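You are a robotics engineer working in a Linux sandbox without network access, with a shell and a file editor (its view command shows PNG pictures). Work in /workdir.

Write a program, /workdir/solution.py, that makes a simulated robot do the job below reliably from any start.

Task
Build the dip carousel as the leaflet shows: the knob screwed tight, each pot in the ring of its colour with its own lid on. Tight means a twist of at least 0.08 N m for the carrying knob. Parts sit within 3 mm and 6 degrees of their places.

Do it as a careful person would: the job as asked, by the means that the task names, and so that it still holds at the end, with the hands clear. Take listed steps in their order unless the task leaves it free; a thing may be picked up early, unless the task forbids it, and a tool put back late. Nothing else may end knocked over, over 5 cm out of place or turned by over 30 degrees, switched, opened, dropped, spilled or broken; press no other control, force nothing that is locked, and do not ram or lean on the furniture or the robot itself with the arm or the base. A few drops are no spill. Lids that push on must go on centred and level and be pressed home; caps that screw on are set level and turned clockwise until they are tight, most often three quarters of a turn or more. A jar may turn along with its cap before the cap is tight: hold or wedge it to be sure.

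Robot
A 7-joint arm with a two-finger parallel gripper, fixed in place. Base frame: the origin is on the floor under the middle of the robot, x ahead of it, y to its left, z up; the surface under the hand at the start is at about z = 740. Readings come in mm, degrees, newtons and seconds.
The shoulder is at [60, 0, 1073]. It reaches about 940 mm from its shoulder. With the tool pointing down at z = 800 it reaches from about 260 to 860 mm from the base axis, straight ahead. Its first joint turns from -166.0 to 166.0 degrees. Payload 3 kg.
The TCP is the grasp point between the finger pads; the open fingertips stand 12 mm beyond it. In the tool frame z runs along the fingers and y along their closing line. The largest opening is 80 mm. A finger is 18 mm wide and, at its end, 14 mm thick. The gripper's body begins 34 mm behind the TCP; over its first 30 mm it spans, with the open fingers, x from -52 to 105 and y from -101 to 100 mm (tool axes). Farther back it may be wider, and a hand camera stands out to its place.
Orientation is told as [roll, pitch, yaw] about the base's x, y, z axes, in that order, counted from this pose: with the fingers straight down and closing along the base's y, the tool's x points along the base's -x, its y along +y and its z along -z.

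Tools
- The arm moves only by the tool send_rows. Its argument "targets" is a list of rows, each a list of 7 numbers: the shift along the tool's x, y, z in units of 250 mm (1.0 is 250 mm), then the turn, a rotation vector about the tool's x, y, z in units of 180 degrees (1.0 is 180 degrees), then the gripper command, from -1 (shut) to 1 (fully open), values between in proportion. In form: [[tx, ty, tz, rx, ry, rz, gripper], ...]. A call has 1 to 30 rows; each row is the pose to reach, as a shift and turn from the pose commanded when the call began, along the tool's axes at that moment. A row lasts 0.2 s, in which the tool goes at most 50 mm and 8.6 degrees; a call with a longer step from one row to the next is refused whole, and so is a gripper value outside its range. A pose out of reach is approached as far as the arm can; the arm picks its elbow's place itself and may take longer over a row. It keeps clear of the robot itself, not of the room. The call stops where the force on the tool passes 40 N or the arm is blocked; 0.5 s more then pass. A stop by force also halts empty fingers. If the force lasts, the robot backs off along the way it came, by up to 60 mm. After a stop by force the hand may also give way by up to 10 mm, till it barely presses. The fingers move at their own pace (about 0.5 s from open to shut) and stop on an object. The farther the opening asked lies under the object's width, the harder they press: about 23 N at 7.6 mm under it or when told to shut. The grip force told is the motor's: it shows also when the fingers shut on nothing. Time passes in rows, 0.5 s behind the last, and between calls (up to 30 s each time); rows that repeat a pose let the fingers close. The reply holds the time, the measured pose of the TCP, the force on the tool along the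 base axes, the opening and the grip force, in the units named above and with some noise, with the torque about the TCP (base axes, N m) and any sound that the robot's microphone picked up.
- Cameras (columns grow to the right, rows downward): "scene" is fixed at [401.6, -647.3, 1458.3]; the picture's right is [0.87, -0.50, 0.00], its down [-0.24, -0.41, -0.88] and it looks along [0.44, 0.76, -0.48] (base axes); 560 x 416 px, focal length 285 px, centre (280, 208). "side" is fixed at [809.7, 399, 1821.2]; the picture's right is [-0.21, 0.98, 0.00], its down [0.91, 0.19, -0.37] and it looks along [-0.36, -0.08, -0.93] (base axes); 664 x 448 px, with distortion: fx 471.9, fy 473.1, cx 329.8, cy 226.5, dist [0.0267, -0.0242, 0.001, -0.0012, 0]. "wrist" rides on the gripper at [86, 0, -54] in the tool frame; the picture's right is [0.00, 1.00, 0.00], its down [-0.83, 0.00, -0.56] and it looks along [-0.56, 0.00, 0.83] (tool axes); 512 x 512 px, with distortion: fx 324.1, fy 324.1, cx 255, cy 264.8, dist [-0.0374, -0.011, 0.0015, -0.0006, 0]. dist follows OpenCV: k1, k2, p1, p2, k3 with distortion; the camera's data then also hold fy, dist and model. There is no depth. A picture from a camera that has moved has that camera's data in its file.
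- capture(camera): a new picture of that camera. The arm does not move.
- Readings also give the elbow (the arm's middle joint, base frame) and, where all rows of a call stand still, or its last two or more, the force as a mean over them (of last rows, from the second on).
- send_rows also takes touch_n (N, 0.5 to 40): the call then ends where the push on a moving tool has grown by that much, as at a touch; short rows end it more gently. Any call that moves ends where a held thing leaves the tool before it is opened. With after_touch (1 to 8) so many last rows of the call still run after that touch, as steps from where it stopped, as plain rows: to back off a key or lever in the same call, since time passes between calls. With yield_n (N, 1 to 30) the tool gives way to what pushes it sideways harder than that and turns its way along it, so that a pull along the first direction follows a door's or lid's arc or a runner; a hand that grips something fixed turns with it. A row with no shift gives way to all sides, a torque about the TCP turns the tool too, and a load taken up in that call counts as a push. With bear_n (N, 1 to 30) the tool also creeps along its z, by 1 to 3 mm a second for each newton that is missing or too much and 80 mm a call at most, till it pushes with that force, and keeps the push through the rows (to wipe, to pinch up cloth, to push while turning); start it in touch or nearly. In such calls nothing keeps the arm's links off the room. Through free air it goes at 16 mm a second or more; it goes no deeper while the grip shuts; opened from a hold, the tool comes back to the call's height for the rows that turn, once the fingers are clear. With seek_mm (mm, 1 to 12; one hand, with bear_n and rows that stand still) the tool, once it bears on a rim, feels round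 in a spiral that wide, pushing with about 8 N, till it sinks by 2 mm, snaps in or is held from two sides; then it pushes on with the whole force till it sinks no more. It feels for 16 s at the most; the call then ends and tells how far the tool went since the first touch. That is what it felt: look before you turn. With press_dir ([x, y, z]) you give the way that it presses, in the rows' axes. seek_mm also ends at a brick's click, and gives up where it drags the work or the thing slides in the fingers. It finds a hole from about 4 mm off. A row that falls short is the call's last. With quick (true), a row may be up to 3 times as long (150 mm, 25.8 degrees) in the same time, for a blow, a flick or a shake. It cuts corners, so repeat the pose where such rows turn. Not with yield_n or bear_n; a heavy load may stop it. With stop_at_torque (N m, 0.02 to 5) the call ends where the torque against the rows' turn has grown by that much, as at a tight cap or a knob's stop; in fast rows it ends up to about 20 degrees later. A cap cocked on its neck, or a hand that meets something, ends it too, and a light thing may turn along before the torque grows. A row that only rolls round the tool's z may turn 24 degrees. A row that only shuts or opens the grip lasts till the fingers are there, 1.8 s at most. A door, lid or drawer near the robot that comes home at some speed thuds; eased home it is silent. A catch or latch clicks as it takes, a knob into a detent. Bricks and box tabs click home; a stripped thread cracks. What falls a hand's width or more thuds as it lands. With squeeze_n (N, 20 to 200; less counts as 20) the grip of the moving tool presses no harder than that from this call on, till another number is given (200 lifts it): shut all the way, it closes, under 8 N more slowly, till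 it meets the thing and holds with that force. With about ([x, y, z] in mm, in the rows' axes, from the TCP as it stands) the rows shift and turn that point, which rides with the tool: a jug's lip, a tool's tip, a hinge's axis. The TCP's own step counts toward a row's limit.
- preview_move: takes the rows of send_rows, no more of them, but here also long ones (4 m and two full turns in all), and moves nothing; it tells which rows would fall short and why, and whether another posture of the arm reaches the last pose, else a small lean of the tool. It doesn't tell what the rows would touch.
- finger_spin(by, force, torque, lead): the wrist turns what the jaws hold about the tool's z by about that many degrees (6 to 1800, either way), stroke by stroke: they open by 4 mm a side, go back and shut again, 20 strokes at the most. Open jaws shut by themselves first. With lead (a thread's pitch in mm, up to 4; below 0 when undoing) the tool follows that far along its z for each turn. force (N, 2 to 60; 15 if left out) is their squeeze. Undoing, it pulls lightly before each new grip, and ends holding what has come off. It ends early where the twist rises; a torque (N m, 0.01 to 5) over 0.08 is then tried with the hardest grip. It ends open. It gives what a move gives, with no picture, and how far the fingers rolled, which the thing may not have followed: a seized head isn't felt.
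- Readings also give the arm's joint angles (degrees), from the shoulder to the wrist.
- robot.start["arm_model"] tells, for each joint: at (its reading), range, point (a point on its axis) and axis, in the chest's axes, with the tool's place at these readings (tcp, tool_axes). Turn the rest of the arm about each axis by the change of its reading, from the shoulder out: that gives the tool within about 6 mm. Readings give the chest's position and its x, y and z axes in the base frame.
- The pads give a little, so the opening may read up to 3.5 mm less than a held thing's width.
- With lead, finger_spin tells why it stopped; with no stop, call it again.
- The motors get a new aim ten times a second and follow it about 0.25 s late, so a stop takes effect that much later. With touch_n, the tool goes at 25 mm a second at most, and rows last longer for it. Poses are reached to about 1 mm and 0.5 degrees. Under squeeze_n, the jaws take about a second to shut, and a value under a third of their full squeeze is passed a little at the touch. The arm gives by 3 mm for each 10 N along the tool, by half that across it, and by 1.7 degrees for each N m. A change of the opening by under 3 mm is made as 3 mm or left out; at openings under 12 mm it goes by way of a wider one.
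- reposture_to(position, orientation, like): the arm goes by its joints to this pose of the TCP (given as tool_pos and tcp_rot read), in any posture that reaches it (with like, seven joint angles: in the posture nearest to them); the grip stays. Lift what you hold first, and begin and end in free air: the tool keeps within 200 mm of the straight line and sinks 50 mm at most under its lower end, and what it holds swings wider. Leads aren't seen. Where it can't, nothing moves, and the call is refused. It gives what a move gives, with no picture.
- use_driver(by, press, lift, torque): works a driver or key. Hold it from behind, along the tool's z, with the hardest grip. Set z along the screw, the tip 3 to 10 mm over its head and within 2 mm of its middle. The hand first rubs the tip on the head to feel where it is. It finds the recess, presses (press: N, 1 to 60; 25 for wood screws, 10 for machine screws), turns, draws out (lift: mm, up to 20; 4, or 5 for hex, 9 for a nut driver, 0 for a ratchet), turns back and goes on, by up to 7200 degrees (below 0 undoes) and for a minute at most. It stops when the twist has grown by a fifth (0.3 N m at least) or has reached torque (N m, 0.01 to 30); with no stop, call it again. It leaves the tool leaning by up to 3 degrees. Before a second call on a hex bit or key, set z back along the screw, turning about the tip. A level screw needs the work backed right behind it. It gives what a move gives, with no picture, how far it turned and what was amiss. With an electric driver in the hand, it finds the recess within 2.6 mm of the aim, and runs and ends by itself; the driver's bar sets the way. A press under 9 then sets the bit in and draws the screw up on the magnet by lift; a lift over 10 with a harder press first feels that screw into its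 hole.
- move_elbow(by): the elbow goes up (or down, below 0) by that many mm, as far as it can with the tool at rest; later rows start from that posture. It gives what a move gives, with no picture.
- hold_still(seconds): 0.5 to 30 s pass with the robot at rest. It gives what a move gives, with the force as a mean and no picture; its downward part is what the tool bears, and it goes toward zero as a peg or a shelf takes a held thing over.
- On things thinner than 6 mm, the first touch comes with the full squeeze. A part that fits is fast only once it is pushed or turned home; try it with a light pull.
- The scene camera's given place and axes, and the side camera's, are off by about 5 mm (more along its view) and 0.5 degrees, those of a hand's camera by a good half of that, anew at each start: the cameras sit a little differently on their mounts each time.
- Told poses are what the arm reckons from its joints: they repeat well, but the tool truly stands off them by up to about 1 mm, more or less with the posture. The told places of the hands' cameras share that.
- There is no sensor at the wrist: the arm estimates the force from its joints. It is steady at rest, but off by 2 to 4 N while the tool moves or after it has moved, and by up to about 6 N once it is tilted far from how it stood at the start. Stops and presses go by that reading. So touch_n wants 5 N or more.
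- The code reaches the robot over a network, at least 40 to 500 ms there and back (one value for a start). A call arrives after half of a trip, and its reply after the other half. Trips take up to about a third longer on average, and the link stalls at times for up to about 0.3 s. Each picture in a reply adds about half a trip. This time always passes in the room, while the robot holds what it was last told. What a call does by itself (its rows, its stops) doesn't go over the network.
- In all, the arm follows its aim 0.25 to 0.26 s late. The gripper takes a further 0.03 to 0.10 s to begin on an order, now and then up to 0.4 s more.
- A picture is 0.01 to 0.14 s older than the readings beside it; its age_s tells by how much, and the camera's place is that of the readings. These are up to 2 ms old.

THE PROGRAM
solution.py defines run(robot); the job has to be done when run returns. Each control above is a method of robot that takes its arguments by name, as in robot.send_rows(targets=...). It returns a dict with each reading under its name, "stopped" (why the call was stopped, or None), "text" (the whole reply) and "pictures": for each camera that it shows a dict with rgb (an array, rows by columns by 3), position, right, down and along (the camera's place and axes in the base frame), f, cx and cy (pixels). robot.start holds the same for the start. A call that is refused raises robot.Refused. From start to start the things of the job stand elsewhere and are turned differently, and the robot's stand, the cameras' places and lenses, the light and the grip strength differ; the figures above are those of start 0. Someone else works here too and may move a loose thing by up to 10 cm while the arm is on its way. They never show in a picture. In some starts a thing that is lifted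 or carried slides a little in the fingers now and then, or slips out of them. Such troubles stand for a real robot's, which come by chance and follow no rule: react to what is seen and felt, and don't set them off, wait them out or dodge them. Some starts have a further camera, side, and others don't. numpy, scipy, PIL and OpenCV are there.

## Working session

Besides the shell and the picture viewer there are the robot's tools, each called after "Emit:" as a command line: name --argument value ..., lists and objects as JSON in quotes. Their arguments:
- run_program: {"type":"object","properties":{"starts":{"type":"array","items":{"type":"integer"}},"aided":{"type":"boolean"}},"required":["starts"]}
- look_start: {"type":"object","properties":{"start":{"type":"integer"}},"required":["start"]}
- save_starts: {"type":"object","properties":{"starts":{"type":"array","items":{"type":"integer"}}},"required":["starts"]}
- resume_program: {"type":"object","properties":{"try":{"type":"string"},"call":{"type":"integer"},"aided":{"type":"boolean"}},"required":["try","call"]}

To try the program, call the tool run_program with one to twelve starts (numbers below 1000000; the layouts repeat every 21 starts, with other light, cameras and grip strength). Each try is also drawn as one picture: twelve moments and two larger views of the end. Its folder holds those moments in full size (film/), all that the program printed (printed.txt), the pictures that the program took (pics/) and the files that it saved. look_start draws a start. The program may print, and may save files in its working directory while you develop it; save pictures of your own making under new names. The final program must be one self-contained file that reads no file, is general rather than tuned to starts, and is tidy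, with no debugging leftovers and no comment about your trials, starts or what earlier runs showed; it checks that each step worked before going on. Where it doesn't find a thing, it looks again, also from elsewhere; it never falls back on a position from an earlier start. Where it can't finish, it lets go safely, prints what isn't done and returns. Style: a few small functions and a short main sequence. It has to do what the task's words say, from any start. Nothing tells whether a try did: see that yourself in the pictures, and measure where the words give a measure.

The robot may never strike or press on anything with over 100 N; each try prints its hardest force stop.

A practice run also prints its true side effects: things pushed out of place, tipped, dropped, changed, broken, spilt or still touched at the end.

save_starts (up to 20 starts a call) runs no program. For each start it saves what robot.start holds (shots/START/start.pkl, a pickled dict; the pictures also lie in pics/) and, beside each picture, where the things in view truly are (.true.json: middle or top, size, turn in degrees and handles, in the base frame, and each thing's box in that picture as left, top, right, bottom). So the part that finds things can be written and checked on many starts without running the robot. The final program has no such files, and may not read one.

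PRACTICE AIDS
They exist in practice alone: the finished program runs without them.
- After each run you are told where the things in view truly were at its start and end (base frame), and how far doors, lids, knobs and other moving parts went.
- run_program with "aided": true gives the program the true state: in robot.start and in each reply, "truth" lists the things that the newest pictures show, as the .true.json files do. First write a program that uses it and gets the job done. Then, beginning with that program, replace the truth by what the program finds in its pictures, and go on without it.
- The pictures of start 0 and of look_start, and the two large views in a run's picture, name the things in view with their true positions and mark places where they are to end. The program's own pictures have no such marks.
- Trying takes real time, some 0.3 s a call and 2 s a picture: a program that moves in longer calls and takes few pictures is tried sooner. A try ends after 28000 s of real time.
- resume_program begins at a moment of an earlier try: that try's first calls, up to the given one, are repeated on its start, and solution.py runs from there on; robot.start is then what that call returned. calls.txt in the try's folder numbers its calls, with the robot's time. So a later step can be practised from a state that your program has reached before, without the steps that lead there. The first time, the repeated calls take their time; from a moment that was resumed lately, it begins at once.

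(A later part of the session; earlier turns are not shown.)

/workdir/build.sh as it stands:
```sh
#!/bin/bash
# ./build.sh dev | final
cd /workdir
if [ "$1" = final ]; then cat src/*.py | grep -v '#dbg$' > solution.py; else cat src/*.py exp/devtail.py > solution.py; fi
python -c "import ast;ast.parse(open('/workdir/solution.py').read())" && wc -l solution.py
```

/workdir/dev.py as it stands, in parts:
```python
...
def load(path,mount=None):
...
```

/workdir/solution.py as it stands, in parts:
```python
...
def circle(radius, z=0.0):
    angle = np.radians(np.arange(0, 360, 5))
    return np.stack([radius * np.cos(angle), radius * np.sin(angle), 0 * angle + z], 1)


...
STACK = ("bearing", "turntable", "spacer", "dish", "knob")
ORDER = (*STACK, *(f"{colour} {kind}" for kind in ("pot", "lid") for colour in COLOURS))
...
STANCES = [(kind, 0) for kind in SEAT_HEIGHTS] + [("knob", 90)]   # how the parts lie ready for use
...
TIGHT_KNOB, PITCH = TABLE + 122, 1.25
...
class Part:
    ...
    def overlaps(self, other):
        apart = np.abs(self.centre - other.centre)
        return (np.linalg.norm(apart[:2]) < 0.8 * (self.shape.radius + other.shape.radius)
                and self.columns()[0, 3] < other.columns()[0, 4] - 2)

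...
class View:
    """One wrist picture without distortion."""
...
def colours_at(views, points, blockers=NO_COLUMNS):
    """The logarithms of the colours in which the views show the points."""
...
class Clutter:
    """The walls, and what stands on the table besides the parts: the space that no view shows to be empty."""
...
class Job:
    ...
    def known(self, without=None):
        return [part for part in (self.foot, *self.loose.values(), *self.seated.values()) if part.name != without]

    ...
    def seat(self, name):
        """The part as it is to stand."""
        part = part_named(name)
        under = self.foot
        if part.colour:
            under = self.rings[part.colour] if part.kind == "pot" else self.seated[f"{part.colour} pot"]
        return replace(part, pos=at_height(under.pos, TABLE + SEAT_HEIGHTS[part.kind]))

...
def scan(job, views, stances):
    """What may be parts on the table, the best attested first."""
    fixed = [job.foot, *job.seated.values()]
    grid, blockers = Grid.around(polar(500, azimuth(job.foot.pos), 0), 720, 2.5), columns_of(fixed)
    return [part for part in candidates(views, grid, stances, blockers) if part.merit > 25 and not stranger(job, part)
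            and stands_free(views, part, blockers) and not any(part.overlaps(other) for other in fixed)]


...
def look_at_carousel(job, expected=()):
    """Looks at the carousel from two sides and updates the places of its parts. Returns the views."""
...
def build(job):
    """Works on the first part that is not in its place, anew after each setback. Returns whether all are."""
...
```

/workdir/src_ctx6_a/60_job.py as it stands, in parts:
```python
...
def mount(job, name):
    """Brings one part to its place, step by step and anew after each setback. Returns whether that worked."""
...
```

```bash
cd /workdir && cat > exp/restore.py <<'E'

# ---- dev only: go on from a later moment with the first survey of an earlier try
import re as _re, types as _types
def get_bearings(job):
    d=f'/workdir/cache/{_FROM}'
    l=[l for l in open(d+'/log.txt') if ' calib ' in l][-1]; a=[np.array(x.split(),float) for x in _re.findall(r'\[([^\]]*)\]',l)]
    S=pickle.load(open(d+'/shots.pkl','rb')); cam=job.camera
    cam.mount[:]=np.r_[a[1],np.radians(a[2])]; cam.place=a[3]; cam.axes=Rotation.from_rotvec(a[4],degrees=True).as_matrix()
    for s in S: s['rgb']=cv2.imdecode(s['rgb'],1)
    V=[View(s,_types.SimpleNamespace(pos=s['p'],axes=s['R'],width=s['width']),cam) for s in S][-23:]
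    job.foot=Part('foot',a[0]); cam.white=np.median(colours_at(V[:4],job.foot.pos+circle(50,26)),0)
    for part in scan(job,V,STANCES):
        if not any(part.overlaps(o) for o in job.loose.values()): job.loose.setdefault(part.name,part)
    job.first_views=V; job.first_parts=job.known(); job.clutter=Clutter(V,job.first_parts,job.foot)
    for n in _DONE:
        job.loose.pop(n)
        if n in STACK: job.seated[n]=job.seat(n)
    if 'knob' in _DONE: job.seated['knob'].pos[2]=TIGHT_KNOB; job.tight=True
    for n in _LOST: job.lost[n]=job.loose.pop(n).centre
    job.arm.opening=job.arm.width
    if any(n not in STACK for n in _DONE):
        look_at_carousel(job)
        for n in _DONE:
            if n not in STACK: job.seated[n]=job.seat(n)
E
cat > mkrestore.sh <<'E'
#!/bin/bash
# ./mkrestore.sh RUN N_DONE [lost name]
cd /workdir; ./build.sh dev; cat exp/restore.py >> solution.py
echo "_FROM='$1'; _DONE=ORDER[:$2]; _LOST=[n for n in ['$3'] if n]" >> solution.py
E
chmod +x mkrestore.sh; ./mkrestore.sh 032_start250 3 dish
```

```text
1801 solution.py
```

Emit:
resume_program --try "032_start250" --call 108 --aided true

```text
start 250: the program ran to its end; ended at 1205 s after 306 calls; force stops 0; side effects: none; picture: runs/033_start250/film.png
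truly, at the start (base frame, mm): bearing ring middle [352.0, 372.0, 747.0], turned 78.0 degrees; carousel turntable middle [541.0, 438.0, 753.0], turned -54.0 degrees; spacer tube middle [357.0, 487.0, 765.0], turned -134.0 degrees; garnish dish middle [431.0, 669.0, 747.0], turned 123.0 degrees; red dip pot middle [560.0, -219.0, 762.0], turned -96.0 degrees; red pot lid middle [431.0, -141.0, 755.0], turned -8.0 degrees; yellow dip pot middle [516.0, -62.0, 762.0], turned 104.0 degrees; yellow pot lid middle [446.0, 41.0, 755.0], turned 102.0 degrees; green dip pot middle [317.0, 119.0, 762.0], turned 8.0 degrees; green pot lid middle [531.0, -139.0, 755.0], turned 3.0 degrees; blue dip pot middle [610.0, -72.0, 762.0], turned -14.0 degrees; blue pot lid middle [391.0, -49.0, 755.0], turned -113.0 degrees; purple dip pot middle [779.0, -74.0, 762.0], turned 9.0 degrees; purple pot lid middle [625.0, 49.0, 755.0], turned -61.0 degrees; carrying knob middle [327.0, 227.0, 756.0], turned -33.0 degrees; marble carousel foot middle [550.0, 190.0, 806.0], turned -90.0 degrees
truly, at the end (base frame, mm): bearing ring middle [550.0, 190.0, 773.0], turned 47.0 degrees; carousel turntable middle [550.0, 190.0, 793.0], turned -73.0 degrees; spacer tube middle [550.0, 190.0, 831.0], turned -164.0 degrees; garnish dish middle [550.0, 190.0, 863.0], turned 105.0 degrees; red dip pot middle [484.0, 170.0, 812.0], turned 33.0 degrees; red pot lid middle [485.0, 171.0, 842.0], turned 147.0 degrees; yellow dip pot middle [548.0, 120.0, 812.0], turned 4.0 degrees; yellow pot lid middle [548.0, 120.0, 842.0], turned 101.0 degrees; green dip pot middle [616.0, 167.0, 812.0], turned -12.0 degrees; green pot lid middle [616.0, 166.0, 842.0], turned -17.0 degrees; blue dip pot middle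 [593.0, 246.0, 812.0], turned 36.0 degrees; blue pot lid middle [593.0, 246.0, 842.0], turned -63.0 degrees; purple dip pot middle [510.0, 248.0, 812.0], turned -91.0 degrees; purple pot lid middle [510.0, 248.0, 842.0], turned -111.0 degrees; carrying knob middle [550.0, 190.0, 881.0], turned -69.0 degrees; marble carousel foot middle [550.0, 190.0, 806.0], turned -91.0 degrees
The carousel is built.
```

```bash
cd /workdir && cut -c1-200 runs/033_start250/log.txt | head -24; grep -c . runs/033_start250/log.txt; grep -E "PRINT|STOP|SOUND|unw" runs/033_start250/log.txt | cut -c1-160
```

```text
#5 p1 t290 unwind [-69.40 29.70 80.20 128.80 -25.70 49.90 -79.00] [530.30 92.10 1100.70]
#6 p1 t294 unwound [11.30 -18.20 -0.20 133.80 -0.20 64.30 -44.70] [501.70 86.40 1100.50]
#9 p2 t301 rings -164.02 [0.74 0.73 0.70 0.70 0.77]
#9 p2 t301 inspect dish 0.06 [-0.06 -0.09 0.69] 0.88 T[394, 725, 747] y125 t0
#46 p20 t362 survey yellow lid:0.74*297 blue lid:0.72*276 yellow pot:0.63*266 purple lid:0.62*258 green lid:0.63*237 red lid:0.72*226 blue pot:0.55*213 red pot:0.57*205 dish:0.59*178 purple pot:0.54*1
#55 p24 t403    found dish [393.44 724.96 746.89] lean 0.49 sup 0.69 ev 474.74 False T[394, 725, 747] y125 t0
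#55 p24 t403    found dish [393.44 724.96 746.89] lean 0.52 sup 0.69 ev 474.70 False T[394, 725, 747] y125 t0
#55 p24 t403    found dish [393.44 724.95 746.89] lean 0.49 sup 0.69 ev 474.66 False T[394, 725, 747] y125 t0
#55 p24 t403    found dish [393.44 724.96 746.89] lean 0.50 sup 0.69 ev 474.50 False T[394, 725, 747] y125 t0
#55 p24 t403 costs dish 12.96 False
#55 p24 t403 pick dish yaw-az 24.70 tilt -20 r 797.97
#57 p24 t422 unwind [31.50 55.60 52.50 72.80 -43.60 71.70 -155.80] [263.50 434.90 1100.20]
#58 p24 t427 unwound [65.20 -18.20 -0.10 133.80 -0.10 64.30 -45.00] [250.10 407.90 1100.40]
#63 p25 t445 confirm dish 0.72 [0.26 0.67 0.00] [-0.30 0.63 0.00]
#66 p25 t451 grip 64.20 [0.30 0.37 -0.73] q [63.00 64.30 2.50 70.20 13.50 28.20 -37.40] [28.67 -38.94]
#70 p26 t460    load dish still 0.57 moved 0.56 [0.48 -0.05 -0.25] -0.39 TRUE [0.85 0.48 0.65] 1
#72 p26 t466 down dish [0 0] yaw-az 48.71 tilt -20.00 above end 0.20 [1.10 -0.30 -0.30] q [12.90 13.40 8.80 138.10 40.20 19.70 -85.70] [22.59 -82.07] T[550, 190, 863] y105 t0
#79 p28 t480 rings -163.95 [0.74 0.70 0.67 0.69 0.77]
#79 p28 t480 inspect dish 0.63 [-0.24 -0.60 0.24] 0.36 T[550, 190, 863] y105 t0
#79 p28 t480 costs knob 23.81 False
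#79 p28 t480 pick knob yaw-az 104.86 tilt 45 r 347.92
#82 p29 t492 confirm knob 0.45 [-0.03 0.18 0.00] [-0.20 0.39 0.00]
#85 p29 t498 grip 30.70 [-0.05 0.19 -0.10] q [35.70 23.00 19.20 151.50 -88.40 52.20 -8.80] [45.21 -13.68]
#88 p30 t505    load knob still 0.45 moved 0.53 [-0.96 0.02 0.41] -0.61 TRUE [-0.09 0.05 -0.05] 1
138
#5 p1 t290 unwind [-69.40 29.70 80.20 128.80 -25.70 49.90 -79.00] [530.30 92.10 1100.70]
#6 p1 t294 unwound [11.30 -18.20 -0.20 133.80 -0.20 64.30 -44.70] [501.70 86.40 1100.50]
#57 p24 t422 unwind [31.50 55.60 52.50 72.80 -43.60 71.70 -155.80] [263.50 434.90 1100.20]
#58 p24 t427 unwound [65.20 -18.20 -0.10 133.80 -0.10 64.30 -45.00] [250.10 407.90 1100.40]
#95 p30 t520 unwind [-14.30 0.70 37.20 141.30 100.10 18.60 -120.50] [507.90 173.10 1100.30]
#96 p30 t523 unwound [20.80 -18.00 0.30 133.60 -0.10 64.50 -44.90] [480.00 161.90 1100.20]
#111 p32 t716 STOP finger_spin the twist at the wrist rose to the torque asked for [549.90 190.40 890.00] 47.40
#120 p34 t740 STOP send_rows stopped in row 3: the torque grew by the amount asked; the commanded pose is now the measured one [550.20 190.70 890.80] 30.10
#306 p76 t1205 PRINT The carousel is built.
```

```bash
cd /workdir && ./build.sh dev && cat summ.py
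```

```text
1801 solution.py
import sys,glob,re
for d in sorted(glob.glob(f'runs/{sys.argv[1]}_*')):
    L=open(d+'/log.txt').read().split('\n'); print('==',d[5:],[l.split()[-1] for l in L if ' cpu ' in l])
    for l in L:
        m=re.search(r'survey (.*) missing (.*)',l)
        if m:
            v=sorted((float(x[2]),x[0].strip(),x[1]) for x in re.findall(r'([a-z ]+):([\d.]+)\*(\d+)',m[1]))
            if l is [x for x in L if ' survey ' in x][0]: print('   survey',v[:2],m[2])
        m=re.search(r'load ([a-z ]+) still ([\d.]+) moved ([\d.]+)',l)
        if m and float(m[3])>1.25*float(m[2])+.06: print('  ',l[:130])
        if 'PRINT' in l or 'SOUND' in l or 'DROP' in l or (' down ' in l and '[0 0]' not in l) or 'parked' in l: print('  ',l[:130])
```

Emit:
run_program --starts '[251,252,253,254,255,256,257,258,259,260,261,262]' --aided true

```text
start 251: the program ran to its end; ended at 985 s after 365 calls; force stops 0; side effects: none; picture: runs/034_start251/film.png
truly, at the start (base frame, mm): bearing ring middle [443.0, 427.0, 747.0], turned -25.0 degrees; carousel turntable middle [607.0, 580.0, 753.0], turned 93.0 degrees; spacer tube middle [377.0, 468.0, 765.0], turned -94.0 degrees; garnish dish middle [414.0, 728.0, 747.0], turned 43.0 degrees; red dip pot middle [474.0, 1.0, 762.0], turned -115.0 degrees; red pot lid middle [559.0, -8.0, 755.0], turned 12.0 degrees; yellow dip pot middle [851.0, -20.0, 762.0], turned -173.0 degrees; yellow pot lid middle [446.0, 287.0, 755.0], turned 3.0 degrees; green dip pot middle [720.0, 170.0, 762.0], turned 93.0 degrees; green pot lid middle [472.0, 196.0, 755.0], turned 88.0 degrees; blue dip pot middle [555.0, 111.0, 762.0], turned -177.0 degrees; blue pot lid middle [486.0, 86.0, 755.0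], turned -96.0 degrees; purple dip pot middle [647.0, 77.0, 762.0], turned -22.0 degrees; purple pot lid middle [405.0, 85.0, 755.0], turned -133.0 degrees; carrying knob middle [644.0, 419.0, 756.0], turned -110.0 degrees; wheel knob middle [535.0, -170.0, 751.0], turned -90.0 degrees
truly, at the end (base frame, mm): bearing ring middle [600.0, 290.0, 773.0], turned -57.0 degrees; carousel turntable middle [600.0, 290.0, 793.0], turned 85.0 degrees; spacer tube middle [600.0, 290.0, 831.0], turned -122.0 degrees; garnish dish middle [600.0, 290.0, 863.0], turned 45.0 degrees; red dip pot middle [669.0, 284.0, 812.0], turned 177.0 degrees; red pot lid middle [668.0, 284.0, 842.0], turned 2.0 degrees; yellow dip pot middle [628.0, 353.0, 812.0], turned 50.0 degrees; yellow pot lid middle [629.0, 353.0, 842.0], turned 74.0 degrees; green dip pot middle [547.0, 336.0, 812.0], turned 104.0 degrees; green pot lid middle [547.0, 335.0, 842.0], turned 128.0 degrees; blue dip pot middle [539.0, 253.0, 812.0], turned 154.0 degrees; blue pot lid middle [539.0, 252.0, 842.0], turned -86.0 degrees; purple dip pot middle [614.0, 221.0, 812.0], turned 18.0 degrees; purple pot lid middle [614.0, 222.0, 842.0], turned 136.0 degrees; carrying knob middle [600.0, 290.0, 881.0], turned -44.0 degrees; marble carousel foot middle [600.0, 290.0, 806.0], turned -90.0 degrees
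The carousel is built.

start 252: the program ran to its end; ended at 1280 s after 510 calls; force stops 0; side effects: none; picture: runs/034_start252/film.png
truly, at the start (base frame, mm): bearing ring middle [461.0, 718.0, 747.0], turned 106.0 degrees; carousel turntable middle [638.0, 666.0, 753.0], turned 82.0 degrees; spacer tube middle [627.0, 436.0, 765.0], turned 101.0 degrees; garnish dish middle [438.0, 562.0, 747.0], turned 57.0 degrees; red dip pot middle [782.0, -21.0, 762.0], turned 76.0 degrees; red pot lid middle [480.0, 118.0, 755.0], turned 78.0 degrees; yellow dip pot middle [522.0, -61.0, 762.0], turned 58.0 degrees; yellow pot lid middle [647.0, 49.0, 755.0], turned 150.0 degrees; green dip pot middle [595.0, 154.0, 762.0], turned 167.0 degrees; green pot lid middle [391.0, 113.0, 755.0], turned 72.0 degrees; blue dip pot middle [413.0, -38.0, 762.0], turned 48.0 degrees; blue pot lid middle [512.0, 439.0, 755.0], turned -18.0 degrees; purple dip pot middle [595.0, -133.0, 762.0], turned 91.0 degrees; purple pot lid middle [604.0, -39.0, 755.0], turned -94.0 degrees; carrying knob middle [424.0, 337.0, 756.0], turned 152.0 degrees; marble carousel foot middle [600.0, 290.0, 806.0], turned -90.0 degrees
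truly, at the end (base frame, mm): bearing ring middle [600.0, 290.0, 773.0], turned 85.0 degrees; carousel turntable middle [600.0, 290.0, 793.0], turned -45.0 degrees; spacer tube middle [600.0, 290.0, 831.0], turned 131.0 degrees; garnish dish middle [600.0, 290.0, 863.0], turned 25.0 degrees; red dip pot middle [551.0, 240.0, 812.0], turned 109.0 degrees; red pot lid middle [551.0, 241.0, 842.0], turned -152.0 degrees; yellow dip pot middle [632.0, 227.0, 812.0], turned -13.0 degrees; yellow pot lid middle [632.0, 227.0, 842.0], turned -180.0 degrees; green dip pot middle [669.0, 300.0, 812.0], turned -130.0 degrees; green pot lid middle [669.0, 300.0, 842.0], turned -76.0 degrees; blue dip pot middle [611.0, 359.0, 812.0], turned 97.0 degrees; blue pot lid middle [611.0, 360.0, 842.0], turned 64.0 degrees; purple dip pot middle [539.0, 321.0, 812.0], turned 161.0 degrees; purple pot lid middle [539.0, 320.0, 842.0], turned -14.0 degrees; carrying knob middle [600.0, 290.0, 881.0], turned -75.0 degrees; carousel leaflet middle [834.0, 279.0, 873.0], turned -79.0 degrees
the arm did not get to its pose (stopped in row 4: the held thing left the tool; the commanded pose is now the measured one)
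the arm did not get to its pose (stopped in row 3: the held thing left the tool; the commanded pose is now the measured one)
The carousel is built.

start 253: the program ran to its end; ended at 1093 s after 375 calls; force stops 0; side effects: none; picture: runs/034_start253/film.png
truly, at the start (base frame, mm): bearing ring middle [411.0, 555.0, 747.0], turned 94.0 degrees; carousel turntable middle [602.0, 700.0, 753.0], turned -170.0 degrees; spacer tube middle [450.0, 323.0, 765.0], turned -60.0 degrees; garnish dish middle [415.0, 705.0, 747.0], turned -97.0 degrees; red dip pot middle [661.0, -46.0, 762.0], turned -156.0 degrees; red pot lid middle [490.0, 259.0, 755.0], turned 82.0 degrees; yellow dip pot middle [707.0, 68.0, 762.0], turned -126.0 degrees; yellow pot lid middle [447.0, 442.0, 755.0], turned -171.0 degrees; green dip pot middle [690.0, 261.0, 762.0], turned -71.0 degrees; green pot lid middle [393.0, 230.0, 755.0], turned 56.0 degrees; blue dip pot middle [569.0, 136.0, 762.0], turned -178.0 degrees; blue pot lid middle [457.0, 109.0, 755.0], turned 74.0 degrees; purple dip pot middle [699.0, 153.0, 762.0], turned 21.0 degrees; purple pot lid middle [470.0, 15.0, 755.0], turned 35.0 degrees; carrying knob middle [628.0, 195.0, 756.0], turned 175.0 degrees
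truly, at the end (base frame, mm): bearing ring middle [600.0, 389.0, 773.0], turned 74.0 degrees; carousel turntable middle [600.0, 390.0, 793.0], turned 64.0 degrees; spacer tube middle [600.0, 390.0, 831.0], turned -62.0 degrees; garnish dish middle [600.0, 390.0, 863.0], turned -128.0 degrees; red dip pot middle [662.0, 360.0, 812.0], turned 104.0 degrees; red pot lid middle [661.0, 360.0, 842.0], turned 3.0 degrees; yellow dip pot middle [648.0, 440.0, 812.0], turned -96.0 degrees; yellow pot lid middle [648.0, 440.0, 842.0], turned -101.0 degrees; green dip pot middle [567.0, 452.0, 812.0], turned 110.0 degrees; green pot lid middle [567.0, 451.0, 842.0], turned 66.0 degrees; blue dip pot middle [532.0, 378.0, 812.0], turned -16.0 degrees; blue pot lid middle [533.0, 378.0, 842.0], turned 174.0 degrees; purple dip pot middle [590.0, 320.0, 812.0], turned 51.0 degrees; purple pot lid middle [590.0, 321.0, 842.0], turned 105.0 degrees; carrying knob middle [600.0, 390.0, 881.0], turned -45.0 degrees; marble carousel foot middle [600.0, 390.0, 806.0], turned -90.0 degrees
The carousel is built.

start 254: the program ran to its end; ended at 1048 s after 363 calls; force stops 0; side effects: none; picture: runs/034_start254/film.png
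truly, at the start (base frame, mm): bearing ring middle [398.0, 140.0, 747.0], turned -50.0 degrees; carousel turntable middle [134.0, 642.0, 753.0], turned 34.0 degrees; spacer tube middle [156.0, 337.0, 765.0], turned -54.0 degrees; garnish dish middle [319.0, 532.0, 747.0], turned -79.0 degrees; red dip pot middle [708.0, 116.0, 762.0], turned 100.0 degrees; red pot lid middle [343.0, 223.0, 755.0], turned 15.0 degrees; yellow dip pot middle [742.0, 336.0, 762.0], turned -108.0 degrees; yellow pot lid middle [221.0, 271.0, 755.0], turned -81.0 degrees; green dip pot middle [531.0, 339.0, 762.0], turned -39.0 degrees; green pot lid middle [557.0, 117.0, 755.0], turned 111.0 degrees; blue dip pot middle [481.0, 283.0, 762.0], turned 137.0 degrees; blue pot lid middle [621.0, 197.0, 755.0], turned -26.0 degrees; purple dip pot middle [819.0, 269.0, 762.0], turned 116.0 degrees; purple pot lid middle [474.0, 35.0, 755.0], turned 165.0 degrees; carrying knob middle [345.0, 105.0, 756.0], turned 122.0 degrees; wheel knob middle [675.0, 11.0, 751.0], turned -45.0 degrees
truly, at the end (base frame, mm): bearing ring middle [397.0, 382.0, 773.0], turned -10.0 degrees; carousel turntable middle [396.0, 382.0, 793.0], turned -12.0 degrees; spacer tube middle [396.0, 382.0, 831.0], turned -53.0 degrees; garnish dish middle [396.0, 382.0, 863.0], turned 43.0 degrees; red dip pot middle [382.0, 314.0, 812.0], turned -40.0 degrees; red pot lid middle [382.0, 315.0, 842.0], turned -124.0 degrees; yellow dip pot middle [456.0, 347.0, 812.0], turned -57.0 degrees; yellow pot lid middle [456.0, 347.0, 842.0], turned -171.0 degrees; green dip pot middle [448.0, 428.0, 812.0], turned 71.0 degrees; green pot lid middle [449.0, 429.0, 842.0], turned 130.0 degrees; blue dip pot middle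 [368.0, 447.0, 812.0], turned -23.0 degrees; blue pot lid middle [368.0, 447.0, 842.0], turned 4.0 degrees; purple dip pot middle [326.0, 376.0, 812.0], turned 56.0 degrees; purple pot lid middle [327.0, 375.0, 842.0], turned -95.0 degrees; carrying knob middle [396.0, 382.0, 881.0], turned -39.0 degrees; marble carousel foot middle [396.0, 382.0, 806.0], turned -45.0 degrees
The carousel is built.

start 255: the program ran to its end; ended at 1055 s after 350 calls; force stops 0; side effects: none; picture: runs/034_start255/film.png
truly, at the start (base frame, mm): bearing ring middle [437.0, 439.0, 747.0], turned -70.0 degrees; carousel turntable middle [652.0, 545.0, 753.0], turned -47.0 degrees; spacer tube middle [457.0, 736.0, 765.0], turned -105.0 degrees; garnish dish middle [410.0, 562.0, 747.0], turned 59.0 degrees; red dip pot middle [713.0, -31.0, 762.0], turned 23.0 degrees; red pot lid middle [605.0, -104.0, 755.0], turned 130.0 degrees; yellow dip pot middle [839.0, -48.0, 762.0], turned -69.0 degrees; yellow pot lid middle [485.0, 271.0, 755.0], turned -36.0 degrees; green dip pot middle [727.0, 161.0, 762.0], turned -112.0 degrees; green pot lid middle [507.0, 163.0, 755.0], turned -123.0 degrees; blue dip pot middle [627.0, 141.0, 762.0], turned -177.0 degrees; blue pot lid middle [439.0, 63.0, 755.0], turned 44.0 degrees; purple dip pot middle [759.0, 73.0, 762.0], turned 57.0 degrees; purple pot lid middle [614.0, 18.0, 755.0], turned 17.0 degrees; carrying knob middle [496.0, 354.0, 756.0], turned -38.0 degrees; wheel knob middle [585.0, -170.0, 751.0], turned -90.0 degrees
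truly, at the end (base frame, mm): bearing ring middle [650.0, 290.0, 773.0], turned -90.0 degrees; carousel turntable middle [651.0, 290.0, 793.0], turned -27.0 degrees; spacer tube middle [650.0, 290.0, 831.0], turned -135.0 degrees; garnish dish middle [650.0, 290.0, 863.0], turned 28.0 degrees; red dip pot middle [620.0, 228.0, 812.0], turned -167.0 degrees; red pot lid middle [620.0, 229.0, 842.0], turned -50.0 degrees; yellow dip pot middle [699.0, 241.0, 812.0], turned -119.0 degrees; yellow pot lid middle [698.0, 241.0, 842.0], turned -86.0 degrees; green dip pot middle [712.0, 321.0, 812.0], turned 166.0 degrees; green pot lid middle [712.0, 321.0, 842.0], turned -134.0 degrees; blue dip pot middle [639.0, 358.0, 812.0], turned -107.0 degrees; blue pot lid middle [639.0, 358.0, 842.0], turned 64.0 degrees; purple dip pot middle [582.0, 299.0, 812.0], turned 6.0 degrees; purple pot lid middle [582.0, 299.0, 842.0], turned 107.0 degrees; carrying knob middle [650.0, 290.0, 881.0], turned -60.0 degrees; marble carousel foot middle [650.0, 290.0, 806.0], turned -90.0 degrees
The carousel is built.

start 256: the program ran to its end; ended at 993 s after 356 calls; force stops 0; side effects: none; picture: runs/034_start256/film.png
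truly, at the start (base frame, mm): bearing ring middle [394.0, 528.0, 747.0], turned 173.0 degrees; carousel turntable middle [590.0, 625.0, 753.0], turned -50.0 degrees; spacer tube middle [376.0, 444.0, 765.0], turned -126.0 degrees; garnish dish middle [390.0, 667.0, 747.0], turned -87.0 degrees; red dip pot middle [426.0, 157.0, 762.0], turned 77.0 degrees; red pot lid middle [841.0, 53.0, 755.0], turned 57.0 degrees; yellow dip pot middle [608.0, 138.0, 762.0], turned -100.0 degrees; yellow pot lid middle [448.0, 410.0, 755.0], turned 92.0 degrees; green dip pot middle [707.0, 228.0, 762.0], turned -70.0 degrees; green pot lid middle [423.0, 292.0, 755.0], turned 78.0 degrees; blue dip pot middle [523.0, 243.0, 762.0], turned 44.0 degrees; blue pot lid middle [714.0, 135.0, 755.0], turned 111.0 degrees; purple dip pot middle [561.0, -9.0, 762.0], turned 63.0 degrees; purple pot lid middle [534.0, 115.0, 755.0], turned -91.0 degrees; carrying knob middle [385.0, 374.0, 756.0], turned 74.0 degrees; marble carousel foot middle [600.0, 390.0, 806.0], turned -90.0 degrees
truly, at the end (base frame, mm): bearing ring middle [601.0, 390.0, 773.0], turned 152.0 degrees; carousel turntable middle [600.0, 390.0, 793.0], turned -59.0 degrees; spacer tube middle [600.0, 390.0, 831.0], turned -145.0 degrees; garnish dish middle [600.0, 390.0, 863.0], turned -115.0 degrees; red dip pot middle [540.0, 355.0, 812.0], turned -173.0 degrees; red pot lid middle [539.0, 355.0, 842.0], turned 17.0 degrees; yellow dip pot middle [615.0, 321.0, 812.0], turned -91.0 degrees; yellow pot lid middle [615.0, 322.0, 842.0], turned 32.0 degrees; green dip pot middle [669.0, 383.0, 812.0], turned -41.0 degrees; green pot lid middle [669.0, 384.0, 842.0], turned 28.0 degrees; blue dip pot middle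 [628.0, 454.0, 812.0], turned 73.0 degrees; blue pot lid middle [628.0, 455.0, 842.0], turned 140.0 degrees; purple dip pot middle [548.0, 435.0, 812.0], turned 133.0 degrees; purple pot lid middle [548.0, 435.0, 842.0], turned -41.0 degrees; carrying knob middle [600.0, 390.0, 881.0], turned 160.0 degrees; marble carousel foot middle [600.0, 390.0, 806.0], turned -90.0 degrees
The carousel is built.

start 257: the program ran to its end; ended at 1002 s after 360 calls; force stops 0; side effects: none; picture: runs/034_start257/film.png
truly, at the start (base frame, mm): bearing ring middle [543.0, 436.0, 747.0], turned 91.0 degrees; carousel turntable middle [729.0, 492.0, 753.0], turned 149.0 degrees; spacer tube middle [628.0, 281.0, 765.0], turned -10.0 degrees; garnish dish middle [532.0, 641.0, 747.0], turned -173.0 degrees; red dip pot middle [777.0, -37.0, 762.0], turned -120.0 degrees; red pot lid middle [884.0, 6.0, 755.0], turned -128.0 degrees; yellow dip pot middle [786.0, 92.0, 762.0], turned -42.0 degrees; yellow pot lid middle [528.0, 356.0, 755.0], turned 16.0 degrees; green dip pot middle [638.0, -148.0, 762.0], turned -163.0 degrees; green pot lid middle [608.0, 170.0, 755.0], turned -122.0 degrees; blue dip pot middle [780.0, -131.0, 762.0], turned 47.0 degrees; blue pot lid middle [548.0, 53.0, 755.0], turned 54.0 degrees; purple dip pot middle [568.0, -66.0, 762.0], turned -150.0 degrees; purple pot lid middle [672.0, -37.0, 755.0], turned -19.0 degrees; carrying knob middle [640.0, 92.0, 756.0], turned 16.0 degrees; juice pan middle [601.0, -339.0, 755.0], turned -65.0 degrees
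truly, at the end (base frame, mm): bearing ring middle [751.0, 240.0, 773.0], turned 60.0 degrees; carousel turntable middle [750.0, 240.0, 793.0], turned 159.0 degrees; spacer tube middle [750.0, 240.0, 831.0], turned 61.0 degrees; garnish dish middle [750.0, 240.0, 863.0], turned 168.0 degrees; red dip pot middle [776.0, 305.0, 812.0], turned -59.0 degrees; red pot lid middle [775.0, 306.0, 842.0], turned 122.0 degrees; yellow dip pot middle [696.0, 283.0, 812.0], turned -9.0 degrees; yellow pot lid middle [696.0, 282.0, 842.0], turned 46.0 degrees; green dip pot middle [691.0, 202.0, 812.0], turned -162.0 degrees; green pot lid middle [691.0, 202.0, 842.0], turned -101.0 degrees; blue dip pot middle [768.0, 172.0, 812.0], turned -33.0 degrees; blue pot lid middle [767.0, 172.0, 842.0], turned -35.0 degrees; purple dip pot middle [820.0, 236.0, 812.0], turned 111.0 degrees; purple pot lid middle [819.0, 236.0, 842.0], turned -50.0 degrees; carrying knob middle [750.0, 240.0, 881.0], turned -179.0 degrees; marble carousel foot middle [750.0, 240.0, 806.0], turned -90.0 degrees
The carousel is built.

start 258: the program ran to its end; ended at 1057 s after 378 calls; force stops 0; side effects: none; picture: runs/034_start258/film.png
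truly, at the start (base frame, mm): bearing ring middle [327.0, 663.0, 747.0], turned 128.0 degrees; carousel turntable middle [219.0, 786.0, 753.0], turned -47.0 degrees; spacer tube middle [288.0, 448.0, 765.0], turned 55.0 degrees; garnish dish middle [158.0, 575.0, 747.0], turned -47.0 degrees; red dip pot middle [800.0, 435.0, 762.0], turned 107.0 degrees; red pot lid middle [736.0, 501.0, 755.0], turned -34.0 degrees; yellow dip pot middle [624.0, 485.0, 762.0], turned 102.0 degrees; yellow pot lid middle [389.0, 361.0, 755.0], turned -36.0 degrees; green dip pot middle [296.0, 597.0, 762.0], turned -48.0 degrees; green pot lid middle [485.0, 366.0, 755.0], turned 40.0 degrees; blue dip pot middle [694.0, 297.0, 762.0], turned 63.0 degrees; blue pot lid middle [503.0, 226.0, 755.0], turned -140.0 degrees; purple dip pot middle [570.0, 169.0, 762.0], turned 93.0 degrees; purple pot lid middle [667.0, 223.0, 755.0], turned -135.0 degrees; carrying knob middle [395.0, 722.0, 756.0], turned 159.0 degrees; marble carousel foot middle [467.0, 523.0, 806.0], turned -45.0 degrees
truly, at the end (base frame, mm): bearing ring middle [466.0, 523.0, 773.0], turned 129.0 degrees; carousel turntable middle [467.0, 523.0, 793.0], turned -53.0 degrees; spacer tube middle [467.0, 523.0, 831.0], turned 46.0 degrees; garnish dish middle [467.0, 523.0, 863.0], turned -76.0 degrees; red dip pot middle [410.0, 481.0, 812.0], turned 78.0 degrees; red pot lid middle [411.0, 480.0, 842.0], turned -94.0 degrees; yellow dip pot middle [489.0, 457.0, 812.0], turned 41.0 degrees; yellow pot lid middle [490.0, 456.0, 842.0], turned -56.0 degrees; green dip pot middle [537.0, 524.0, 812.0], turned -129.0 degrees; green pot lid middle [537.0, 524.0, 842.0], turned -20.0 degrees; blue dip pot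 middle [488.0, 590.0, 812.0], turned 103.0 degrees; blue pot lid middle [487.0, 590.0, 842.0], turned -110.0 degrees; purple dip pot middle [411.0, 564.0, 812.0], turned -147.0 degrees; purple pot lid middle [410.0, 564.0, 842.0], turned -95.0 degrees; carrying knob middle [467.0, 523.0, 881.0], turned -54.0 degrees; marble carousel foot middle [467.0, 523.0, 806.0], turned -45.0 degrees
The carousel is built.

start 259: the program ran to its end; ended at 991 s after 353 calls; force stops 0; side effects: none; picture: runs/034_start259/film.png
truly, at the start (base frame, mm): bearing ring middle [488.0, 394.0, 747.0], turned 146.0 degrees; carousel turntable middle [628.0, 605.0, 753.0], turned -49.0 degrees; spacer tube middle [423.0, 297.0, 765.0], turned 60.0 degrees; garnish dish middle [423.0, 766.0, 747.0], turned -94.0 degrees; red dip pot middle [755.0, 183.0, 762.0], turned -17.0 degrees; red pot lid middle [736.0, 79.0, 755.0], turned 167.0 degrees; yellow dip pot middle [744.0, -23.0, 762.0], turned 128.0 degrees; yellow pot lid middle [515.0, 302.0, 755.0], turned -87.0 degrees; green dip pot middle [890.0, 116.0, 762.0], turned 81.0 degrees; green pot lid middle [463.0, 200.0, 755.0], turned -149.0 degrees; blue dip pot middle [614.0, 208.0, 762.0], turned 149.0 degrees; blue pot lid middle [616.0, 98.0, 755.0], turned -150.0 degrees; purple dip pot middle [607.0, -44.0, 762.0], turned -84.0 degrees; purple pot lid middle [470.0, 89.0, 755.0], turned -1.0 degrees; carrying knob middle [442.0, 594.0, 756.0], turned -22.0 degrees; juice pan middle [501.0, -239.0, 755.0], turned -65.0 degrees
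truly, at the end (base frame, mm): bearing ring middle [650.0, 340.0, 773.0], turned 126.0 degrees; carousel turntable middle [650.0, 341.0, 793.0], turned -39.0 degrees; spacer tube middle [650.0, 340.0, 831.0], turned 49.0 degrees; garnish dish middle [650.0, 340.0, 863.0], turned -95.0 degrees; red dip pot middle [607.0, 286.0, 812.0], turned 123.0 degrees; red pot lid middle [607.0, 287.0, 842.0], turned -43.0 degrees; yellow dip pot middle [689.0, 281.0, 812.0], turned -142.0 degrees; yellow pot lid middle [688.0, 281.0, 842.0], turned -128.0 degrees; green dip pot middle [718.0, 359.0, 812.0], turned -169.0 degrees; green pot lid middle [718.0, 359.0, 842.0], turned -170.0 degrees; blue dip pot middle [653.0, 410.0, 812.0], turned -150.0 degrees; blue pot lid middle [653.0, 409.0, 842.0], turned -140.0 degrees; purple dip pot middle [584.0, 364.0, 812.0], turned -163.0 degrees; purple pot lid middle [585.0, 364.0, 842.0], turned 69.0 degrees; carrying knob middle [650.0, 340.0, 881.0], turned -59.0 degrees; marble carousel foot middle [650.0, 340.0, 806.0], turned -90.0 degrees
The carousel is built.

start 260: the program ran to its end; ended at 1215 s after 438 calls; force stops 0; side effects: none; picture: runs/034_start260/film.png
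truly, at the start (base frame, mm): bearing ring middle [458.0, 487.0, 747.0], turned -66.0 degrees; carousel turntable middle [666.0, 608.0, 753.0], turned -49.0 degrees; spacer tube middle [511.0, 227.0, 765.0], turned 179.0 degrees; garnish dish middle [438.0, 710.0, 747.0], turned -21.0 degrees; red dip pot middle [781.0, 99.0, 762.0], turned -18.0 degrees; red pot lid middle [489.0, 110.0, 755.0], turned -118.0 degrees; yellow dip pot middle [746.0, 208.0, 762.0], turned 124.0 degrees; yellow pot lid middle [471.0, 346.0, 755.0], turned -63.0 degrees; green dip pot middle [944.0, 40.0, 762.0], turned -13.0 degrees; green pot lid middle [394.0, 194.0, 755.0], turned -132.0 degrees; blue dip pot middle [670.0, -10.0, 762.0], turned 21.0 degrees; blue pot lid middle [476.0, -16.0, 755.0], turned -135.0 degrees; purple dip pot middle [585.0, 27.0, 762.0], turned -6.0 degrees; purple pot lid middle [696.0, 96.0, 755.0], turned 74.0 degrees; carrying knob middle [479.0, 418.0, 756.0], turned 167.0 degrees; marble carousel foot middle [650.0, 340.0, 806.0], turned -90.0 degrees
truly, at the end (base frame, mm): carousel turntable middle [650.0, 340.0, 793.0], turned -38.0 degrees; spacer tube middle [650.0, 340.0, 831.0], turned 178.0 degrees; garnish dish middle [650.0, 340.0, 863.0], turned -22.0 degrees; red dip pot middle [608.0, 286.0, 812.0], turned 102.0 degrees; red pot lid middle [608.0, 286.0, 842.0], turned 23.0 degrees; yellow dip pot middle [688.0, 282.0, 812.0], turned -37.0 degrees; yellow pot lid middle [688.0, 282.0, 842.0], turned -133.0 degrees; green dip pot middle [718.0, 359.0, 812.0], turned -114.0 degrees; green pot lid middle [718.0, 359.0, 842.0], turned -162.0 degrees; blue dip pot middle [653.0, 409.0, 812.0], turned 100.0 degrees; blue pot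 lid middle [653.0, 409.0, 842.0], turned -115.0 degrees; purple dip pot middle [584.0, 364.0, 812.0], turned -100.0 degrees; purple pot lid middle [584.0, 363.0, 842.0], turned 154.0 degrees; carrying knob middle [650.0, 340.0, 881.0], turned -74.0 degrees; marble carousel foot middle [650.0, 340.0, 806.0], turned -90.0 degrees; carousel leaflet middle [927.0, 338.0, 873.0], turned -89.0 degrees
the purple pot is not where it was
The carousel is built.

start 261: the program ran to its end; ended at 1112 s after 431 calls; force stops 1, the hardest at 40 N; side effects: none; picture: runs/034_start261/film.png
truly, at the start (base frame, mm): bearing ring middle [468.0, 439.0, 747.0], turned 4.0 degrees; carousel turntable middle [726.0, 571.0, 753.0], turned 104.0 degrees; spacer tube middle [556.0, 426.0, 765.0], turned 59.0 degrees; garnish dish middle [528.0, 664.0, 747.0], turned -46.0 degrees; red dip pot middle [762.0, -35.0, 762.0], turned 49.0 degrees; red pot lid middle [556.0, -72.0, 755.0], turned 154.0 degrees; yellow dip pot middle [545.0, 216.0, 762.0], turned 180.0 degrees; yellow pot lid middle [486.0, 348.0, 755.0], turned 18.0 degrees; green dip pot middle [756.0, 121.0, 762.0], turned 136.0 degrees; green pot lid middle [657.0, -83.0, 755.0], turned 52.0 degrees; blue dip pot middle [882.0, 42.0, 762.0], turned 59.0 degrees; blue pot lid middle [489.0, 142.0, 755.0], turned -107.0 degrees; purple dip pot middle [592.0, 129.0, 762.0], turned 178.0 degrees; purple pot lid middle [561.0, 42.0, 755.0], turned -145.0 degrees; carrying knob middle [676.0, 153.0, 756.0], turned 158.0 degrees; wheel knob middle [635.0, -170.0, 751.0], turned -90.0 degrees
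truly, at the end (base frame, mm): bearing ring middle [700.0, 290.0, 773.0], turned -46.0 degrees; carousel turntable middle [700.0, 290.0, 793.0], turned 87.0 degrees; spacer tube middle [700.0, 290.0, 831.0], turned 38.0 degrees; garnish dish middle [700.0, 290.0, 863.0], turned -56.0 degrees; red dip pot middle [770.0, 286.0, 812.0], turned 39.0 degrees; red pot lid middle [770.0, 286.0, 842.0], turned 144.0 degrees; yellow dip pot middle [725.0, 355.0, 812.0], turned -150.0 degrees; yellow pot lid middle [726.0, 354.0, 842.0], turned 38.0 degrees; green dip pot middle [646.0, 333.0, 812.0], turned -104.0 degrees; green pot lid middle [647.0, 333.0, 842.0], turned 122.0 degrees; blue dip pot middle [641.0, 251.0, 812.0], turned 89.0 degrees; blue pot lid middle [641.0, 252.0, 842.0], turned -97.0 degrees; purple dip pot middle [718.0, 223.0, 812.0], turned -162.0 degrees; purple pot lid middle [717.0, 223.0, 842.0], turned 125.0 degrees; carrying knob middle [700.0, 290.0, 881.0], turned -56.0 degrees; marble carousel foot middle [700.0, 290.0, 806.0], turned -90.0 degrees
the jaws did not close on the turntable
The carousel is built.

start 262: the program ran to its end; ended at 1154 s after 425 calls; force stops 0; side effects: none; picture: runs/034_start262/film.png
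truly, at the start (base frame, mm): bearing ring middle [447.0, 449.0, 747.0], turned -76.0 degrees; carousel turntable middle [648.0, 538.0, 753.0], turned -89.0 degrees; spacer tube middle [451.0, 692.0, 765.0], turned -32.0 degrees; garnish dish middle [453.0, 535.0, 747.0], turned 118.0 degrees; red dip pot middle [858.0, -63.0, 762.0], turned 11.0 degrees; red pot lid middle [445.0, 188.0, 755.0], turned -157.0 degrees; yellow dip pot middle [691.0, 44.0, 762.0], turned -56.0 degrees; yellow pot lid middle [432.0, 329.0, 755.0], turned 146.0 degrees; green dip pot middle [563.0, -55.0, 762.0], turned 58.0 degrees; green pot lid middle [580.0, 139.0, 755.0], turned 172.0 degrees; blue dip pot middle [447.0, 4.0, 762.0], turned 46.0 degrees; blue pot lid middle [462.0, 98.0, 755.0], turned -87.0 degrees; purple dip pot middle [746.0, 166.0, 762.0], turned -2.0 degrees; purple pot lid middle [606.0, 57.0, 755.0], turned -95.0 degrees; carrying knob middle [525.0, 376.0, 756.0], turned -126.0 degrees; marble carousel foot middle [650.0, 290.0, 806.0], turned -90.0 degrees
truly, at the end (base frame, mm): bearing ring middle [650.0, 290.0, 773.0], turned -97.0 degrees; carousel turntable middle [650.0, 291.0, 793.0], turned -89.0 degrees; spacer tube middle [650.0, 291.0, 831.0], turned -73.0 degrees; garnish dish middle [650.0, 291.0, 863.0], turned 87.0 degrees; red dip pot middle [580.0, 290.0, 812.0], turned -39.0 degrees; red pot lid middle [581.0, 290.0, 842.0], turned -77.0 degrees; yellow dip pot middle [629.0, 225.0, 812.0], turned -35.0 degrees; yellow pot lid middle [629.0, 225.0, 842.0], turned -24.0 degrees; green dip pot middle [706.0, 250.0, 812.0], turned 17.0 degrees; green pot lid middle [706.0, 250.0, 842.0], turned 111.0 degrees; blue dip pot middle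 [706.0, 332.0, 812.0], turned 67.0 degrees; blue pot lid middle [706.0, 332.0, 842.0], turned -77.0 degrees; purple dip pot middle [627.0, 357.0, 812.0], turned -2.0 degrees; purple pot lid middle [627.0, 357.0, 842.0], turned -65.0 degrees; carrying knob middle [650.0, 290.0, 881.0], turned -45.0 degrees; carousel leaflet middle [899.0, 228.0, 873.0], turned -92.0 degrees
the green pot is not where it was
The carousel is built.
```

```bash
cd /workdir; python summ.py 034 | grep -v -e survey -e "is built"; grep -n -B6 -A14 "passed its limit" runs/034_start261/log.txt | cut -c1-210
```

```text
== 034_start251 ['135.38']
   #95 p34 t209    load spacer still 0.34 moved 0.58 [0.48 0.01 -0.98] -0.34 TRUE [0.69 0.46 -0.30] 0
   #136 p41 t309 parked [442.09 426.17 756.00] 90.00 5.10 [-0.55 0.33 0.00]
   #227 p57 t677    load green pot still 0.30 moved 0.68 [-1.29 0.04 -0.45] 0.13 TRUE [1.82 0.42 -0.41] 0
   #262 p65 t757    load purple pot still 0.30 moved 0.63 [-1.00 0.01 -0.64] 0.19 TRUE [1.20 -0.66 -0.73] 0
   #332 p81 t910    load blue lid still 0.38 moved 0.62 [0.09 0.03 -1.43] -0.68 TRUE [1.08 0.05 -0.70] 0
== 034_start252 ['199.58']
   #63 p26 t126    load bearing still 0.13 moved 0.62 [-0.25 0.04 -1.70] 0.18 TRUE [0.35 -0.42 -1.96] 0
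   #82 p30 t172    load turntable still 0.20 moved 0.54 [-0.52 0.04 -0.31] -1.19 TRUE [0.45 -0.62 0.25] 0
   #139 p41 t311 parked [436.91 561.55 756.00] 90.00 -0.00 [0.82 1.05 0.00]
   #224 p56 t649 PRINT the arm did not get to its pose (stopped in row 4: the held thing left the tool; the commanded pose is now the
   #291 p81 t805 parked [436.91 561.55 765.80] 9.90 60 [-0.68 0.30 -0.33]
   #392 p102 t1031 PRINT the arm did not get to its pose (stopped in row 3: the held thing left the tool; the commanded pose is now t
   #478 p132 t1212    load blue lid still 0.22 moved 0.59 [-0.03 0.01 2.09] 0.33 TRUE [1.11 -1.02 2.90] 0
== 034_start253 ['131.53']
   #80 p30 t183    load turntable still 0.32 moved 0.58 [-0.68 -0.04 0.32] -0.21 TRUE [-0.36 -0.06 0.48] 0
   #140 p41 t345 parked [430.01 572.85 756.00] 90.00 0 [0.12 0.43 0.10]
   #150 p43 t366    load knob still 0.40 moved 0.60 [-1.43 -0.07 0.06] -0.34 TRUE [-0.56 -0.10 -0.07] 0
== 034_start254 ['137.74']
   #235 p59 t733 PRINT tucked 0.89
== 034_start255 ['123.45']
   #99 p34 t252    load spacer still 0.37 moved 0.60 [0.58 0.03 -1.25] -0.14 TRUE [0.65 -0.30 -0.02] 0
== 034_start256 ['120.02']
== 034_start257 ['138.35']
   #345 p84 t966    load purple lid still 0.19 moved 0.51 [-0.48 -0.02 -0.81] -0.11 TRUE [0.69 0.54 -1.22] 0
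== 034_start258 ['129.74']
   #81 p30 t176    load turntable still 0.17 moved 0.53 [-1.44 0.07 0.61] -0.08 TRUE [-0.26 -0.62 1.03] 0
   #138 p41 t321 parked [156.91 571.95 756.00] 90.00 0 [-0.00 0.71 -0.27]
   #286 p69 t846    load red lid still 0.17 moved 0.49 [-1.59 0.01 0.05] 0.63 TRUE [-0.48 -0.46 0.33] 1
== 034_start259 ['125.18']
== 034_start260 ['175.87']
   #135 p41 t309 parked [415.67 451.58 756.00] 90.00 0.30 [-0.04 0.55 0.10]
   #230 p56 t721 parked [457.69 486.79 762.00] 0.00 55.10 [0.02 0.63 0.10]
   #270 p65 t821 PRINT the purple pot is not where it was
== 034_start261 ['153.87']
   #78 p29 t165 PRINT the jaws did not close on the turntable
   #202 p66 t447 parked [506.58 505.71 756.00] 90.00 0 [0.30 -0.08 0.10]
== 034_start262 ['174.35']
   #138 p41 t326 parked [446.45 448.44 756.00] 90.00 0 [0.48 0.61 -0.22]
   #220 p56 t668 PRINT the green pot is not where it was
9-#62 p26 t126    load bearing still 0.67 moved 0.68 [0.08 -0.01 -0.61] -0.04 TRUE [-0.05 0.19 -0.80] 0
10-#64 p26 t132 down bearing [0 0] yaw-az 45.62 tilt 0.10 above end -0.80 [-0.90 0.20 -0.70] q [26.90 43.10 -3.00 89.40 2.60 47.70 -46.80] [51.71 -45.55] T[700, 290, 835] y-46 t0
11-#71 p28 t145 inspect bearing 0.70 [-0.06 -0.29 0.45] 0.15 T[700, 290, 773] y-46 t0
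12-#71 p28 t145 costs turntable 23.11 False
13-#71 p28 t145 pick turntable yaw-az 169.38 tilt 35 r 876.80
14-#75 p29 t160 confirm turntable 0.64 [-0.03 0.11 0.00] [-0.47 -0.08 0.00]
15:#78 p29 t165 STOP send_rows stopped in row 1: the force on the tool passed its limit at 40 N (the readings are from after the stop); the commanded pose is now the measured one [725.90 571.50 768.60] 11.00
16-#78 p29 t165 grip 11.00 [0.37 0.58 2.32] q [36.20 82.40 9.50 41.20 -30.80 23.80 -150.80] [22.10 -156.99]
17-#78 p29 t165 PRINT the jaws did not close on the turntable
18-#78 p29 t165    state [725.90 571.50 768.60] 11.00 [36.20 82.40 9.50 41.20 -30.80 23.80 -150.80] T[692, 515, 753] y101 t0
19-#86 p31 t182 inspect turntable 0.08 [0.28 0.37 2.15] 1.39 T[696, 509, 753] y97 t0
20-#97 p35 t199 unwind [37.30 -26.80 -45.10 138.40 -19.50 67.60 16.40] [471.50 -84.20 1100.20]
21-#98 p35 t201 unwound [-10.60 -18.10 -0.90 133.80 -0.30 64.30 -44.60] [501.00 -90.30 1099.50]
22-#126 p49 t239 survey turntable:0.72*569 yellow pot:0.71*455 dish:0.69*391 yellow lid:0.71*330 red pot:0.63*312 red lid:0.68*277 green lid:0.64*274 purple pot:0.57*258 green pot:0.57*251 spacer:0.67*232 purpl
23-#128 p49 t249 unwind [35.80 3.80 47.50 114.30 -2.30 88.00 2.20] [122.00 465.80 1099.80]
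24-#129 p49 t252 unwound [80.30 -18.00 1.90 133.60 0.90 64.50 -45.80] [119.40 446.20 1100.50]
25-#138 p53 t274    found turntable [695.82 508.66 753.95] lean 0.28 sup 0.67 ev 347.72 False T[696, 509, 753] y97 t0
26-#138 p53 t274    found turntable [695.82 508.67 753.96] lean 0.32 sup 0.67 ev 347.69 False T[696, 509, 753] y97 t0
27-#138 p53 t274    found turntable [695.82 508.66 753.96] lean 0.28 sup 0.67 ev 347.33 False T[696, 509, 753] y97 t0
28-#138 p53 t274    found turntable [695.82 508.67 753.95] lean 0.32 sup 0.67 ev 347.17 False T[696, 509, 753] y97 t0
29-#138 p53 t274 costs turntable 16.75 False
```

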